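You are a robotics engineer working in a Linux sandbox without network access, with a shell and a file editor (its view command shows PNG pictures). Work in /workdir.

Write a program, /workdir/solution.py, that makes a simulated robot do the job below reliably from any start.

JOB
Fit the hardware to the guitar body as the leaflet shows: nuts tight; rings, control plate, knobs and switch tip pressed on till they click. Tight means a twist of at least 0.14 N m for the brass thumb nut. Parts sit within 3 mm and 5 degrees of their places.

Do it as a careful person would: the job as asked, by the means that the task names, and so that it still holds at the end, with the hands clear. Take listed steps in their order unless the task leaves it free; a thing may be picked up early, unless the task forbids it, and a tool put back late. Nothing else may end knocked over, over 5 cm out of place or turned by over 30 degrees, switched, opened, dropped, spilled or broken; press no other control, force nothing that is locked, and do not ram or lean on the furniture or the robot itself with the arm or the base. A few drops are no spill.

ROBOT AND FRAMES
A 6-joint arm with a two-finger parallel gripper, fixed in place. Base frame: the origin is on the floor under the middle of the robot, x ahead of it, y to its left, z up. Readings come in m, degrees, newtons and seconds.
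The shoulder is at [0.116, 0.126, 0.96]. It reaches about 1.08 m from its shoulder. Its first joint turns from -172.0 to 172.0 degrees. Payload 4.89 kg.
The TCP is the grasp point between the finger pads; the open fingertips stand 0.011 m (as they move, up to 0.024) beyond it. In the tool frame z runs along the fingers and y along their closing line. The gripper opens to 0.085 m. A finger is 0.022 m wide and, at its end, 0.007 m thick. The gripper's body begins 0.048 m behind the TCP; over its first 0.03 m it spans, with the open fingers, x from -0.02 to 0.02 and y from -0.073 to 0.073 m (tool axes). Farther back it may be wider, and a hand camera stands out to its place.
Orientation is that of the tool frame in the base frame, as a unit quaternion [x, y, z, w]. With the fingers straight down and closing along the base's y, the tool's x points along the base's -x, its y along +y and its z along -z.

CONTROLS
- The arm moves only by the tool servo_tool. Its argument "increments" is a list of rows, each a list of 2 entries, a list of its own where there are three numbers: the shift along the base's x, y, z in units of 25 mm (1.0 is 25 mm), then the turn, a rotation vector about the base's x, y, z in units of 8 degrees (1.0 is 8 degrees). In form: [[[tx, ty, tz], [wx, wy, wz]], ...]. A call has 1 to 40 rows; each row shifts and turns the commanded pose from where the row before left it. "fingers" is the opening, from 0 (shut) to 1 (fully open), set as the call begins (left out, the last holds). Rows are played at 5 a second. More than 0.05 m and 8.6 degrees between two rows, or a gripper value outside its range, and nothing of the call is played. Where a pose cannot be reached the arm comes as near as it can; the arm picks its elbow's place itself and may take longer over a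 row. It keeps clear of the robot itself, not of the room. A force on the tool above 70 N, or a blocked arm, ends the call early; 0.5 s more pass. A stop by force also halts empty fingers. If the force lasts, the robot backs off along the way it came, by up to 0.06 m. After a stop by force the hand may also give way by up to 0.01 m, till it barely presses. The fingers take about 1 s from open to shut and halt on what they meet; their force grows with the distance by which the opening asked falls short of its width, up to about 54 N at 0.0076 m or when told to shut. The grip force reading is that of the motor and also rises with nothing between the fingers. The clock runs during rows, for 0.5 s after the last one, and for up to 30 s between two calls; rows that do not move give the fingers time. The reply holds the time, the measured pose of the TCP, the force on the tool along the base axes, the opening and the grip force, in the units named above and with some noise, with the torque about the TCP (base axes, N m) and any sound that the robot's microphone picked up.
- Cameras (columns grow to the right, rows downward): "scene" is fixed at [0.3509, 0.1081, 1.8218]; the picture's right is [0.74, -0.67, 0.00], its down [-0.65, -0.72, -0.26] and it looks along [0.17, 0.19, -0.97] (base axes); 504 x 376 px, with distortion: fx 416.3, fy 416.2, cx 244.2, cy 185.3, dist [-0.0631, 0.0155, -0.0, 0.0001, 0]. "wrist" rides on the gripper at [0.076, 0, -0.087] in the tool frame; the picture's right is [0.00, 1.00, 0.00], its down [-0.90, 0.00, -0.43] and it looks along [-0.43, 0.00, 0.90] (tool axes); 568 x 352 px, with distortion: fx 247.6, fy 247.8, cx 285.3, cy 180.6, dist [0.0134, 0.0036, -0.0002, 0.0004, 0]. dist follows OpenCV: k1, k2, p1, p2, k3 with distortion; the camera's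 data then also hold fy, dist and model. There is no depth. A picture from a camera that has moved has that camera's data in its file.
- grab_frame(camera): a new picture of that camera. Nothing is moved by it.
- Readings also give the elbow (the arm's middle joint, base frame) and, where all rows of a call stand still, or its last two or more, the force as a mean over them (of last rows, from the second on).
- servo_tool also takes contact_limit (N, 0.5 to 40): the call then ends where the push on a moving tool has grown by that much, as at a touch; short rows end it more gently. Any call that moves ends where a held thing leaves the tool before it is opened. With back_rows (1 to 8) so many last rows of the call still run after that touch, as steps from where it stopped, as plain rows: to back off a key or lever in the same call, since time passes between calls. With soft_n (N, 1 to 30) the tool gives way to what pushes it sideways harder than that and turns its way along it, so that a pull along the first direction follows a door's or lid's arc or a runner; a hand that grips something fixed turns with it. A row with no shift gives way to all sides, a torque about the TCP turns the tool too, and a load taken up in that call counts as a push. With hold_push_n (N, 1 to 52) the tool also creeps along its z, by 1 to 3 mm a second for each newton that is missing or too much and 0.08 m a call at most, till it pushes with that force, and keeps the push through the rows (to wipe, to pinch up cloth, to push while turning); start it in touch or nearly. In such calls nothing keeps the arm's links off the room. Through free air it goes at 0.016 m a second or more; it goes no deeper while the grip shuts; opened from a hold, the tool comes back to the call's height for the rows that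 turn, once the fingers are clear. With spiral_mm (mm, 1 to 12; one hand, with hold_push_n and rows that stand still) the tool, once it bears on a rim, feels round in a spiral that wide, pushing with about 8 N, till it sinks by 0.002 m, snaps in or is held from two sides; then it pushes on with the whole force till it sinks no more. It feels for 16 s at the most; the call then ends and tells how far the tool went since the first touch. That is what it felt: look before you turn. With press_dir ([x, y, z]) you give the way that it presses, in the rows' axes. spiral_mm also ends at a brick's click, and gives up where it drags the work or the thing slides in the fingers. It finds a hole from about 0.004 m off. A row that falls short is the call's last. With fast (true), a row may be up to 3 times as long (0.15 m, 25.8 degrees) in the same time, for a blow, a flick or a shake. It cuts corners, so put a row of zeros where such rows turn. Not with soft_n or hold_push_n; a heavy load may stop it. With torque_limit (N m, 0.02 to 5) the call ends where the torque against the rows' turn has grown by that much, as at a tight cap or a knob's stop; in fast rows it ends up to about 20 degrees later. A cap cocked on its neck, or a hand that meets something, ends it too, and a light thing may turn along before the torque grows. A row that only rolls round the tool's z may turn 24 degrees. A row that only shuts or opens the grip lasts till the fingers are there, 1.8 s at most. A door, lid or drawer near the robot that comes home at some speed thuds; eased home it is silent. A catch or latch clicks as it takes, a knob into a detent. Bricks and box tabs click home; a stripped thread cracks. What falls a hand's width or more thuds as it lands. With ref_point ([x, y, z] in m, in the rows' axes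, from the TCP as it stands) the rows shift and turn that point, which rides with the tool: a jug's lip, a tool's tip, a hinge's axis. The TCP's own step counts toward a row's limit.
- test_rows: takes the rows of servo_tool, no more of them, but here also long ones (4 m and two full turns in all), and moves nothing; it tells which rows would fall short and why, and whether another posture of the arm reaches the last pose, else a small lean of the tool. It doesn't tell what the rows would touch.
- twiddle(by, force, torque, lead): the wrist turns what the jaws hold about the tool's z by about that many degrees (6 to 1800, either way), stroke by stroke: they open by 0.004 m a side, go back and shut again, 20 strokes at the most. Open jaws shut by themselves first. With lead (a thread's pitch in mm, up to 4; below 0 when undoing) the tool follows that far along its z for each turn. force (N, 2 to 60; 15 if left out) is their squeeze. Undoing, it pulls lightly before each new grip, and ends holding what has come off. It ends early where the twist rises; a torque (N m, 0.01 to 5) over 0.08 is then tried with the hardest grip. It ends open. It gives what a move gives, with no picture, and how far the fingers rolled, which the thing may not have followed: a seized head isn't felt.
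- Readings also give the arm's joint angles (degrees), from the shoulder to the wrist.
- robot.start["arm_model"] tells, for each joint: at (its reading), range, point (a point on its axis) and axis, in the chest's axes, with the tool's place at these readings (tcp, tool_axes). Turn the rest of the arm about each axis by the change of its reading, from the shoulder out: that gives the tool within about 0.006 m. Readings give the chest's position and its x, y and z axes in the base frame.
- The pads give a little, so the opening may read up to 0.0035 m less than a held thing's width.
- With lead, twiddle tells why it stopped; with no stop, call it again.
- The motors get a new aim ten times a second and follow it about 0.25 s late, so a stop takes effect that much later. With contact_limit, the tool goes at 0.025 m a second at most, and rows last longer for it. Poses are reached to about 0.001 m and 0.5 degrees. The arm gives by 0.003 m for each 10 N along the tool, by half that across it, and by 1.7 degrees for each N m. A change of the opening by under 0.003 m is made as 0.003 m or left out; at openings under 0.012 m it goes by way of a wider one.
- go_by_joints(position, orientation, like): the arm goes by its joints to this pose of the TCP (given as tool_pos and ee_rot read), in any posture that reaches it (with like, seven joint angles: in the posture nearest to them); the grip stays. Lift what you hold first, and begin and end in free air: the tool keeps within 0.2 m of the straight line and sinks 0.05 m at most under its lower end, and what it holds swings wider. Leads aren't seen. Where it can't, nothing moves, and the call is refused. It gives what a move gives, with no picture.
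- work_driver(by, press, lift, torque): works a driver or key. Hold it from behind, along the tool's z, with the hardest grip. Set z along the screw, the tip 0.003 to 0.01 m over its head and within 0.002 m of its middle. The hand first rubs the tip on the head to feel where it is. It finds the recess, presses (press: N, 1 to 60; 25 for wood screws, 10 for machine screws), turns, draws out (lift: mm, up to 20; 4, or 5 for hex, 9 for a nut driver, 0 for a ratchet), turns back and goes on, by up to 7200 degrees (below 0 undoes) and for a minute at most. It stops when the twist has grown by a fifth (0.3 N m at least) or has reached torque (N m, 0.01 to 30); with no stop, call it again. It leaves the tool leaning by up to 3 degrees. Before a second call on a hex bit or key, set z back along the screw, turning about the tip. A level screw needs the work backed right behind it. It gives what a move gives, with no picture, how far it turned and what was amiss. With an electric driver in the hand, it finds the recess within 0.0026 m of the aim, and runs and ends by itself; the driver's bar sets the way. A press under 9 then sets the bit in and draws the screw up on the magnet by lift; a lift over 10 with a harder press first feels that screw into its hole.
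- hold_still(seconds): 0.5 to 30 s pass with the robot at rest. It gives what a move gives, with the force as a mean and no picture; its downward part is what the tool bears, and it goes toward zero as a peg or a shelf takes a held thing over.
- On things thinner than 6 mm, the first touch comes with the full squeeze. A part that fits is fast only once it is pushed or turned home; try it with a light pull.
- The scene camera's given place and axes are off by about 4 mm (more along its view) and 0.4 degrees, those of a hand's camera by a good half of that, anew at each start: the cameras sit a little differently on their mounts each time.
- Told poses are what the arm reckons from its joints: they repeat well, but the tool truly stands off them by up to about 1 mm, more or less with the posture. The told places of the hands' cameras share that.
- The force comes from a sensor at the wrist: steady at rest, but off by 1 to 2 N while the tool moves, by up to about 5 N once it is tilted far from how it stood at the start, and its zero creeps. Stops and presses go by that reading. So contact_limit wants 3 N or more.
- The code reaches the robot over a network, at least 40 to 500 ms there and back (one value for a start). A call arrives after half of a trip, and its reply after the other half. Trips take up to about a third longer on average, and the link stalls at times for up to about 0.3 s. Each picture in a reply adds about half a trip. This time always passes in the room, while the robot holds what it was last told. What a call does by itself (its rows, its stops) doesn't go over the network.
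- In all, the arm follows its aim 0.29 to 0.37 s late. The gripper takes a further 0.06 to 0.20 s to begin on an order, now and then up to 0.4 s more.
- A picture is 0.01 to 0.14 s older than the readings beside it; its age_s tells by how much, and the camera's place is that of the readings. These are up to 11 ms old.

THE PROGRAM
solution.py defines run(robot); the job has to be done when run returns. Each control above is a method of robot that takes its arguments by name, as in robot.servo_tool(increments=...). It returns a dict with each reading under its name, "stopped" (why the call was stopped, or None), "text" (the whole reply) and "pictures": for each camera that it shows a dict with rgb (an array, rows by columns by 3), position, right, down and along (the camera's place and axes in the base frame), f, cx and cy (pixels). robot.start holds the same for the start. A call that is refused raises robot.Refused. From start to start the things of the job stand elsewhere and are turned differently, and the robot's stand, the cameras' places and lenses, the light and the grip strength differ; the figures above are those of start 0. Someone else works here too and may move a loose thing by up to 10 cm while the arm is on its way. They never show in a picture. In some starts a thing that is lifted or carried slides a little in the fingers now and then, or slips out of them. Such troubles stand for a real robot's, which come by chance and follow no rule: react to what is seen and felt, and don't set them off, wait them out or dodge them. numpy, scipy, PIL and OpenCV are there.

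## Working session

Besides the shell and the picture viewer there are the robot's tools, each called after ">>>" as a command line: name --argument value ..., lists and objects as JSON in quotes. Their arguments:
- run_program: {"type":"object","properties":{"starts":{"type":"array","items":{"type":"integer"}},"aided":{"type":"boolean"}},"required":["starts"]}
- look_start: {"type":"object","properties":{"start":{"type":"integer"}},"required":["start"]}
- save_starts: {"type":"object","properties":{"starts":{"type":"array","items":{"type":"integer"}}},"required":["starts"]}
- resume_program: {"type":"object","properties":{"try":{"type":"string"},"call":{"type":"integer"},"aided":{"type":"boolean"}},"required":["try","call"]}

Start 0 reads:
t: 0.0
tool_pos: [0.4549, -0.0278, 1.0301]
ee_rot: [-0.002, 1.0, 0.0, 0.001]
force: [0.0, 0.0, -0.2]
moment: [0.0, -0.01, 0.0]
grip_width: 0.0853
gripper_force: 0.0
joint angles: [-23.8, -14.6, 0.0, 119.3, 104.8, 89.9, -24.1]
elbow: [-0.035, 0.05, 1.3709]
chest position: [0.0, -0.0001, 0.96]
chest axes: [[1.0, 0.0002, 0.0], [-0.0002, 1.0, 0.0], [0.0, 0.0, 1.0]]
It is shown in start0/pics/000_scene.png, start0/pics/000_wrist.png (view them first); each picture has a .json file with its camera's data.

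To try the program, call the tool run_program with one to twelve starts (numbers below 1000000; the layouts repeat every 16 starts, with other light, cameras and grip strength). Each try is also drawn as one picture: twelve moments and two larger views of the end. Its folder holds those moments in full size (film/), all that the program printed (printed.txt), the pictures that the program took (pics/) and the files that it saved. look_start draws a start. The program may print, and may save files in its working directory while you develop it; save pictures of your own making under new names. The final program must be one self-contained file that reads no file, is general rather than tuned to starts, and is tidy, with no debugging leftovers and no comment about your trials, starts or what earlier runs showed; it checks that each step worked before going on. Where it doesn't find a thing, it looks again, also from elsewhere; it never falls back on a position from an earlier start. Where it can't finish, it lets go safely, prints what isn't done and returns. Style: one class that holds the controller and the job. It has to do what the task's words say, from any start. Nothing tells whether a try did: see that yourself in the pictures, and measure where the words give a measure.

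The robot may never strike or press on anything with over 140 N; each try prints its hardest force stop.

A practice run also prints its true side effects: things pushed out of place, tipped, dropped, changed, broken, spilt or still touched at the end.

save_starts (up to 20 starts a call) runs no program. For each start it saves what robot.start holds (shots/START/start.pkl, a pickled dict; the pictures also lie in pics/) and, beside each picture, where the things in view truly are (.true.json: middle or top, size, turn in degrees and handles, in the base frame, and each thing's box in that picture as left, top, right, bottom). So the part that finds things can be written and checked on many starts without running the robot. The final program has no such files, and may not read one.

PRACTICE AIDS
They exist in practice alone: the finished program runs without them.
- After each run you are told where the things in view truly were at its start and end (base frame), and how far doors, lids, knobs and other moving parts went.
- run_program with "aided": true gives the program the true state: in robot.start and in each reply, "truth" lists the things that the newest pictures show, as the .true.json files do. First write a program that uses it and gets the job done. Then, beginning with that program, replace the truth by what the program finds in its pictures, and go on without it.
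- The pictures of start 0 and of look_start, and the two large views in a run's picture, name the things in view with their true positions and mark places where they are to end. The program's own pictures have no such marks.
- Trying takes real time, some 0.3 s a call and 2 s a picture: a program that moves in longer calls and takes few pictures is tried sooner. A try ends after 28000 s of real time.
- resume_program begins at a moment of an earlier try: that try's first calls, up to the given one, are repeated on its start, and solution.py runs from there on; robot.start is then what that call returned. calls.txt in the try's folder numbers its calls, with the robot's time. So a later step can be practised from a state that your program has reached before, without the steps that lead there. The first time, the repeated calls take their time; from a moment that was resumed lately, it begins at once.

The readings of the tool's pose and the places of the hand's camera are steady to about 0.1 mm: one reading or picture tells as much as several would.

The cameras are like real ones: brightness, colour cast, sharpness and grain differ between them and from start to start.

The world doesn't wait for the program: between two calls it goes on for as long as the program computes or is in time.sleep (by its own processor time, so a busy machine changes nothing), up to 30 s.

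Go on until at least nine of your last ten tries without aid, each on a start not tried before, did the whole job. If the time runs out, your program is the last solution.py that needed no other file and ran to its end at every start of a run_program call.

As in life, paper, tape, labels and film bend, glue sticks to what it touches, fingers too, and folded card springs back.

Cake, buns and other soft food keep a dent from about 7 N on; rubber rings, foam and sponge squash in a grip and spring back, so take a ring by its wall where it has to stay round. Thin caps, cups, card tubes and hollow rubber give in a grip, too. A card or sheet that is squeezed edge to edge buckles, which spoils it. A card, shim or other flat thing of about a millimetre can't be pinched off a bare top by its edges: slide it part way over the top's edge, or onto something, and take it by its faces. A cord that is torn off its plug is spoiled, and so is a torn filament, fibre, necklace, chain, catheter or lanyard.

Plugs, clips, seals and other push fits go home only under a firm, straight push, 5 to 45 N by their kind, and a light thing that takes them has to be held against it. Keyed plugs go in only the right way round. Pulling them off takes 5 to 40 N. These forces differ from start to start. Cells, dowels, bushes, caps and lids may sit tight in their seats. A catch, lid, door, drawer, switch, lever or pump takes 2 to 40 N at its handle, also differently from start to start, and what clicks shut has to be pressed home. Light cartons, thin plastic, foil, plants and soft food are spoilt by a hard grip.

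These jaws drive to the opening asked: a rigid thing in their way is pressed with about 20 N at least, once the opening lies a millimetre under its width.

```bash
cd /workdir; ls -laR . | head -50; cat start0/pics/*.json; nproc; free -g; python3 -V
```

```text
.:
total 16
drwxr-xr-x  4 agent agent 4096 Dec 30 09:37 .
drwxr-xr-x 22 root  root  4096 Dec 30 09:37 ..
drwxr-xr-x  2 agent agent 4096 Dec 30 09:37 pics
drwxr-xr-x  3 agent agent 4096 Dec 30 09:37 start0

./pics:
total 8
drwxr-xr-x 2 agent agent 4096 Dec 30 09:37 .
drwxr-xr-x 4 agent agent 4096 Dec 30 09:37 ..

./start0:
total 12
drwxr-xr-x 3 agent agent 4096 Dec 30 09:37 .
drwxr-xr-x 4 agent agent 4096 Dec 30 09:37 ..
drwxr-xr-x 2 agent agent 4096 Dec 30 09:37 pics

./start0/pics:
total 572
drwxr-xr-x 2 agent agent   4096 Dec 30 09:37 .
drwxr-xr-x 3 agent agent   4096 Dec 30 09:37 ..
-rw-r--r-- 1 agent agent    274 Jan  1  1970 000_scene.json
-rw-r--r-- 1 agent agent 300041 Jan  1  1970 000_scene.png
-rw-r--r-- 1 agent agent    275 Jan  1  1970 000_wrist.json
-rw-r--r-- 1 agent agent 265206 Jan  1  1970 000_wrist.png
{"position": [0.3509, 0.1081, 1.8218], "right": [0.7411, -0.6713, 0.0], "down": [-0.6487, -0.7162, -0.2575], "along": [0.1729, 0.1908, -0.9663], "f": 416.3, "cx": 244.2, "cy": 185.3, "fy": 416.2, "dist": [-0.0631, 0.0155, -0.0, 0.0001, 0], "model": "radial", "age_s": 0.113}{"position": [0.3797, -0.0283, 1.1175], "right": [-0.0035, 1.0, -0.0009], "down": [0.9012, 0.0036, 0.4333], "along": [0.4333, 0.0007, -0.9012], "f": 247.6, "cx": 285.3, "cy": 180.6, "fy": 247.8, "dist": [0.0134, 0.0036, -0.0002, 0.0004, 0], "model": "radial", "age_s": 0.031}2
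               total        used        free      shared  buff/cache   available
Mem:               3           0           3           0           0           3
Swap:              0           0           0
Python 3.13.15
```

View /workdir/start0/pics/000_scene.png

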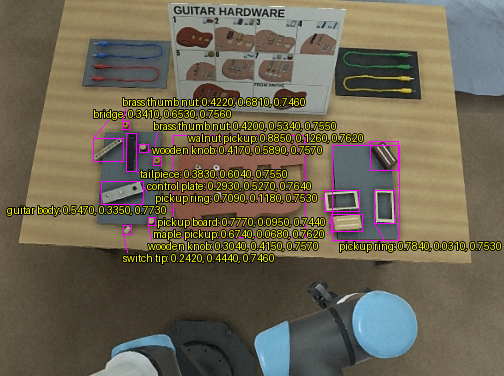

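View /workdir/start0/pics/000_wrist.png

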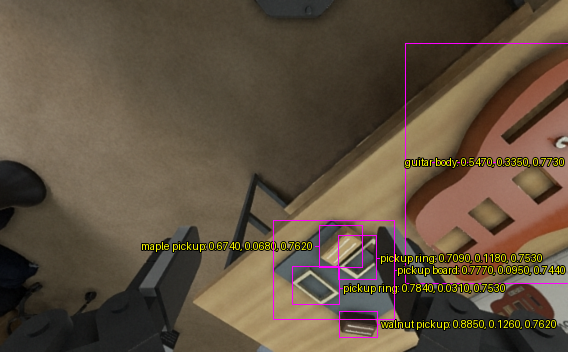

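>>> save_starts --starts '[0,1,2,3,4,5,6,7,8,9,10,11,12,13,14,15]'

```text
shots/0: start.pkl, pics/000_scene.true.json, pics/000_wrist.true.json
shots/1: start.pkl, pics/000_scene.true.json, pics/000_wrist.true.json
shots/2: start.pkl, pics/000_scene.true.json, pics/000_wrist.true.json
shots/3: start.pkl, pics/000_scene.true.json, pics/000_wrist.true.json
shots/4: start.pkl, pics/000_scene.true.json, pics/000_wrist.true.json
shots/5: start.pkl, pics/000_scene.true.json, pics/000_wrist.true.json
shots/6: start.pkl, pics/000_scene.true.json, pics/000_wrist.true.json
shots/7: start.pkl, pics/000_scene.true.json, pics/000_wrist.true.json
shots/8: start.pkl, pics/000_scene.true.json, pics/000_wrist.true.json
shots/9: start.pkl, pics/000_scene.true.json, pics/000_wrist.true.json
shots/10: start.pkl, pics/000_scene.true.json, pics/000_wrist.true.json
shots/11: start.pkl, pics/000_scene.true.json, pics/000_wrist.true.json
shots/12: start.pkl, pics/000_scene.true.json, pics/000_wrist.true.json
shots/13: start.pkl, pics/000_scene.true.json, pics/000_wrist.true.json
shots/14: start.pkl, pics/000_scene.true.json, pics/000_wrist.true.json
shots/15: start.pkl, pics/000_scene.true.json, pics/000_wrist.true.json
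```

>>> look_start --start 1

```text
t: 0.0
tool_pos: [0.025, 0.4492, 1.0011]
ee_rot: [0.0, 1.0, -0.001, 0.001]
force: [0.0, 0.1, 0.0]
moment: [-0.02, 0.0, -0.01]
grip_width: 0.0851
gripper_force: 0.1
joint angles: [77.2, -4.8, 0.0, 115.8, 110.9, 90.1, 77.2]
elbow: [0.0449, -0.0329, 1.3841]
chest position: [0.0, -0.0001, 0.96]
chest axes: [[1.0, 0.0, 0.0], [0.0, 1.0, 0.0], [0.0, 0.0, 1.0]]
pictures: runs/002_start1/pics/000_scene.png, runs/002_start1/pics/000_wrist.png
```

```bash
cd /workdir; ls -R shots/0 runs; cat shots/0/pics/000_scene.true.json; echo; python3 -c "
import pickle
d=pickle.load(open('shots/0/start.pkl','rb'))
for k,v in d.items():
    if k=='pictures':
        for c,p in v.items(): print(c,{a:(b if a!='rgb' else b.shape) for a,b in p.items()})
    else: print(k,v)
"
```

```text
runs:
002_start1

runs/002_start1:
pics

runs/002_start1/pics:
000_scene.json
000_scene.png
000_wrist.json
000_wrist.png

shots/0:
pics
start.pkl

shots/0/pics:
000_scene.json
000_scene.png
000_scene.true.json
000_wrist.json
000_wrist.png
000_wrist.true.json
{"time_s": 0.0, "things": [{"name": "guitar body", "centre": [0.547, 0.335, 0.773], "size": [0.357, 0.27, 0.065], "yaw": -37.0, "tilt": 0, "foot_top_z": [0.74, 0.805], "box": [173, 135, 305, 237]}, {"name": "maple pickup", "centre": [0.674, 0.068, 0.762], "size": [0.036, 0.07, 0.026], "yaw": 53.0, "tilt": 0, "foot_top_z": [0.749, 0.775], "box": [331, 214, 362, 231]}, {"name": "walnut pickup", "centre": [0.885, 0.126, 0.762], "size": [0.036, 0.07, 0.026], "yaw": -12.0, "tilt": 0, "foot_top_z": [0.749, 0.775], "box": [370, 141, 398, 170]}, {"name": "bridge", "centre": [0.341, 0.653, 0.756], "size": [0.014, 0.088, 0.014], "yaw": 85.0, "tilt": 0, "foot_top_z": [0.749, 0.763], "box": [93, 138, 123, 161]}, {"name": "tailpiece",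 "centre": [0.383, 0.604, 0.755], "size": [0.018, 0.104, 0.012], "yaw": -42.0, "tilt": 0, "foot_top_z": [0.749, 0.761], "box": [126, 133, 136, 171]}, {"name": "pickup ring", "centre": [0.709, 0.118, 0.753], "size": [0.048, 0.088, 0.009], "yaw": -129.0, "tilt": 0, "foot_top_z": [0.749, 0.758], "box": [324, 190, 359, 211]}, {"name": "pickup ring", "centre": [0.784, 0.031, 0.753], "size": [0.048, 0.088, 0.009], "yaw": 135.0, "tilt": 0, "foot_top_z": [0.749, 0.758], "box": [374, 190, 395, 223]}, {"name": "brass thumb nut", "centre": [0.42, 0.534, 0.755], "size": [0.02, 0.02, 0.013], "yaw": -129.0, "tilt": 0, "foot_top_z": [0.749, 0.762], "box": [153, 156, 161, 165]}, {"name": "brass thumb nut", "centre": [0.422, 0.681, 0.746], "size": [0.02, 0.02, 0.013], "yaw": 112.0, "tilt": 0, "foot_top_z": [0.74, 0.753], "box": [122, 121, 129, 129]}, {"name": "control plate", "centre": [0.293, 0.527, 0.764], "size": [0.108, 0.03, 0.03], "yaw": -25.0, "tilt": 0, "foot_top_z": [0.749, 0.779], "box": [101, 181, 143, 204]}, {"name": "wooden knob", "centre": [0.417, 0.589, 0.757], "size": [0.019, 0.019, 0.016], "yaw": 48.0, "tilt": 0, "foot_top_z": [0.749, 0.765], "box": [139, 144, 148, 152]}, {"name": "wooden knob", "centre": [0.304, 0.415, 0.757], "size": [0.019, 0.019, 0.016], "yaw": 32.0, "tilt": 0, "foot_top_z": [0.749, 0.765], "box": [148, 217, 155, 225]}, {"name": "switch tip", "centre": [0.242, 0.444, 0.746], "size": [0.012, 0.012, 0.019], "yaw": -76.0, "tilt": 90, "foot_top_z": [0.738, 0.754], "box": [123, 225, 131, 234]}, {"name": "pickup board", "centre": [0.777, 0.095, 0.744], "size": [0.16, 0.26, 0.009], "yaw": -42.0, "tilt": 0, "foot_top_z": [0.74, 0.749], "box": [332, 145, 399, 240]}]}
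stopped None
text t: 0.0
tool_pos: [0.4549, -0.0278, 1.0301]
ee_rot: [-0.002, 1.0, 0.0, 0.001]
force: [0.0, 0.0, -0.2]
moment: [0.0, -0.01, 0.0]
grip_width: 0.0853
gripper_force: 0.0
joint angles: [-23.8, -14.6, 0.0, 119.3, 104.8, 89.9, -24.1]
elbow: [-0.035, 0.05, 1.3709]
chest position: [0.0, -0.0001, 0.96]
chest axes: [[1.0, 0.0002, 0.0], [-0.0002, 1.0, 0.0], [0.0, 0.0, 1.0]]
t 0.0
tool_pos [0.4549, -0.0278, 1.0301]
ee_rot [-0.002, 1.0, 0.0, 0.001]
force [0.0, 0.0, -0.2]
moment [0.0, -0.01, 0.0]
grip_width 0.0853
gripper_force 0.0
joint angles [-23.8, -14.6, 0.0, 119.3, 104.8, 89.9, -24.1]
elbow [-0.035, 0.05, 1.3709]
chest position [0.0, -0.0001, 0.96]
chest axes [[1.0, 0.0002, 0.0], [-0.0002, 1.0, 0.0], [0.0, 0.0, 1.0]]
scene {'position': array([0.3509, 0.1081, 1.8218]), 'right': array([ 0.7411, -0.6713,  0.    ]), 'down': array([-0.6487, -0.7162, -0.2575]), 'along': array([ 0.1729,  0.1908, -0.9663]), 'f': 416.3, 'cx': 244.2, 'cy': 185.3, 'fy': 416.2, 'dist': array([-0.0631,  0.0155, -0.    ,  0.0001,  0.    ]), 'model': 'radial', 'age_s': 0.113, 'rgb': (376, 504, 3)}
wrist {'position': array([ 0.3797, -0.0283,  1.1175]), 'right': array([-3.5e-03,  1.0e+00, -9.0e-04]), 'down': array([0.9012, 0.0036, 0.4333]), 'along': array([ 4.333e-01,  7.000e-04, -9.012e-01]), 'f': 247.6, 'cx': 285.3, 'cy': 180.6, 'fy': 247.8, 'dist': array([ 0.0134,  0.0036, -0.0002,  0.0004,  0.    ]), 'model': 'radial', 'age_s': 0.031, 'rgb': (352, 568, 3)}
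arm_model {'at': [-23.85, -14.63, 0.0, 119.29, 104.76, 89.95, -24.05], 'range': [[-170.0, 170.0], [-95.0, 112.0], [0.0, 0.0], [2.0, 164.0], [-66.0, 273.0], [-170.0, 170.0], [-175.0, 175.0]], 'point': [[0.06, 0.0, 0.0], [0.1158, 0.1262, 0.0], [0.1158, 0.1262, 0.0], [-0.0354, 0.0498, 0.4112], [0.3115, -0.1035, 0.312], [0.3628, 0.0126, 0.312], [0.4545, -0.0278, 0.2122]], 'axis': [[0.0, 0.0, 1.0], [0.4043, 0.9146, 0.0], [0.0, 0.0, 0.0], [0.4043, 0.9146, 0.0], [-0.4043, -0.9146, 0.0], [-0.9146, 0.4043, -0.0018], [0.002, 0.0001, -1.0]], 'slides': [False, False, False, False, False, False, False], 'tcp': [0.4548, -0.0278, 0.0702], 'tool_axes': [[-1.0, -0.0036, -0.002], [-0.0036, 1.0, 0.0001], [0.002, 0.0001, -1.0]]}
```

View /workdir/runs/002_start1/pics/000_scene.png

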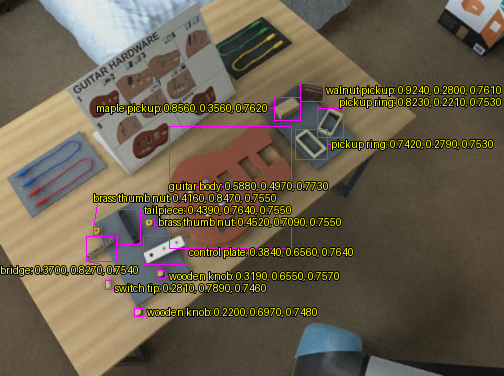

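```bash
cd /workdir; mkdir -p dev; cat > dev/mos.py <<'E'
import pickle,numpy as np,cv2
ims=[]
for s in range(16):
    d=pickle.load(open(f'shots/{s}/start.pkl','rb'))
    p=d['pictures']['scene']
    im=np.ascontiguousarray(p['rgb'][:,:,::-1])
    print(s,im.shape,np.round(p['position'],2),p['f'],d['tool_pos'],d['ee_rot'],d['joint angles'],d['chest position'], d['pictures']['wrist']['rgb'].shape, d['pictures']['wrist']['f'])
    im=cv2.resize(im,(504,376))
    cv2.putText(im,str(s),(5,20),0,0.7,(0,255,255),2)
    ims.append(im)
for k in range(2):
    cv2.imwrite(f'dev/mos{k}.png',np.vstack([np.hstack(ims[k*8+r*4:k*8+r*4+4]) for r in range(2)]))
E
python3 dev/mos.py
```

```text
0 (376, 504, 3) [0.35 0.11 1.82] 416.3 [0.4549, -0.0278, 1.0301] [-0.002, 1.0, 0.0, 0.001] [-23.8, -14.6, 0.0, 119.3, 104.8, 89.9, -24.1] [0.0, -0.0001, 0.96] (352, 568, 3) 247.6
1 (376, 504, 3) [0.13 0.43 1.79] 401.6 [0.025, 0.4492, 1.0011] [0.0, 1.0, -0.001, 0.001] [77.2, -4.8, 0.0, 115.8, 110.9, 90.1, 77.2] [0.0, -0.0001, 0.96] (352, 568, 3) 247.6
2 (376, 504, 3) [-0.14  0.76  1.5 ] 382.2 [0.5205, 0.3158, 1.0568] [-0.001, 1.0, 0.0, 0.0] [20.6, 7.9, 0.0, 94.2, 102.1, 90.0, 20.5] [0.0001, -0.0, 0.9601] (352, 568, 3) 247.6
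3 (376, 504, 3) [0.38 0.37 1.84] 377.3 [0.2806, 0.3548, 0.9946] [0.0, 1.0, 0.0, -0.001] [39.4, -9.4, 0.0, 120.7, 111.2, 90.0, 39.4] [-0.0001, 0.0001, 0.9602] (352, 568, 3) 247.6
4 (376, 504, 3) [-0.13  0.46  1.59] 394.8 [0.4276, 0.2238, 1.0463] [0.0, 1.0, 0.0, 0.0] [13.2, -9.8, 0.0, 113.1, 103.4, 90.0, 13.2] [-0.0001, -0.0001, 0.9601] (352, 568, 3) 247.6
5 (376, 504, 3) [0.19 0.26 2.13] 482.2 [0.3529, 0.4174, 1.0839] [0.0, 1.0, 0.0, 0.0] [39.7, 0.6, 0.0, 98.0, 98.6, 90.0, 39.7] [-0.0, -0.0, 0.96] (352, 568, 3) 247.6
6 (376, 504, 3) [ 0.87 -0.5   1.83] 482.2 [0.21, 0.532, 0.9912] [0.0, 1.0, 0.0, -0.001] [60.2, 9.8, 0.0, 102.0, 111.7, 89.9, 60.2] [0.0001, -0.0, 0.9601] (352, 568, 3) 247.6
7 (376, 504, 3) [-0.15  0.69  1.45] 394.2 [0.2311, 0.4022, 1.0436] [0.0, 1.0, 0.0, -0.001] [49.1, -8.7, 0.0, 112.6, 103.9, 89.9, 49.1] [-0.0, -0.0001, 0.9601] (352, 568, 3) 247.6
8 (376, 504, 3) [0.53 0.33 1.88] 420.8 [0.3471, 0.2657, 1.0093] [-0.001, 1.0, 0.001, -0.001] [22.6, -14.4, 0.0, 122.3, 107.8, 89.8, 22.5] [-0.0002, 0.0, 0.9598] (352, 568, 3) 247.6
9 (376, 504, 3) [0.28 0.28 2.15] 482.2 [0.5268, 0.3242, 1.0857] [0.001, 1.0, 0.001, 0.0] [21.1, 8.6, 0.0, 89.1, 97.8, 89.9, 21.2] [0.0, -0.0001, 0.9602] (352, 568, 3) 247.6
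10 (376, 504, 3) [0.48 0.15 1.88] 451.5 [0.0968, 0.5183, 1.0612] [-0.001, 1.0, 0.001, 0.0] [71.0, 2.4, 0.0, 99.6, 102.2, 90.0, 70.9] [-0.0, -0.0001, 0.9601] (352, 568, 3) 247.6
11 (376, 504, 3) [0.27 0.19 1.89] 449.4 [0.0354, 0.4321, 1.0993] [0.0, 1.0, -0.001, 0.0] [75.3, -10.6, 0.0, 105.9, 95.2, 90.1, 75.3] [0.0, 0.0002, 0.9602] (352, 568, 3) 247.6
12 (376, 504, 3) [ 0.65 -0.41  1.45] 432.9 [0.3751, 0.4934, 1.0484] [0.0, 1.0, 0.0, 0.0] [44.2, 11.9, 0.0, 90.7, 102.5, 90.0, 44.1] [0.0001, 0.0, 0.9599] (352, 568, 3) 247.6
13 (376, 504, 3) [0.34 0.24 1.79] 369.8 [0.4874, 0.3688, 1.052] [0.0, 1.0, 0.0, -0.001] [27.0, 8.9, 0.0, 93.7, 102.6, 90.0, 27.0] [0.0001, 0.0001, 0.9599] (352, 568, 3) 247.6
14 (376, 504, 3) [0.22 0.39 1.77] 430.5 [0.4962, 0.2798, 1.0759] [0.0, 1.0, 0.0, 0.0] [17.7, 1.9, 0.0, 97.9, 99.8, 90.0, 17.7] [-0.0001, 0.0001, 0.9599] (352, 568, 3) 247.6
15 (376, 504, 3) [0.17 0.25 1.82] 412.5 [0.0374, 0.4879, 1.0526] [0.001, 1.0, -0.001, 0.002] [76.8, -1.6, 0.0, 104.8, 103.2, 90.2, 77.0] [0.0001, -0.0, 0.9601] (352, 568, 3) 247.6
```

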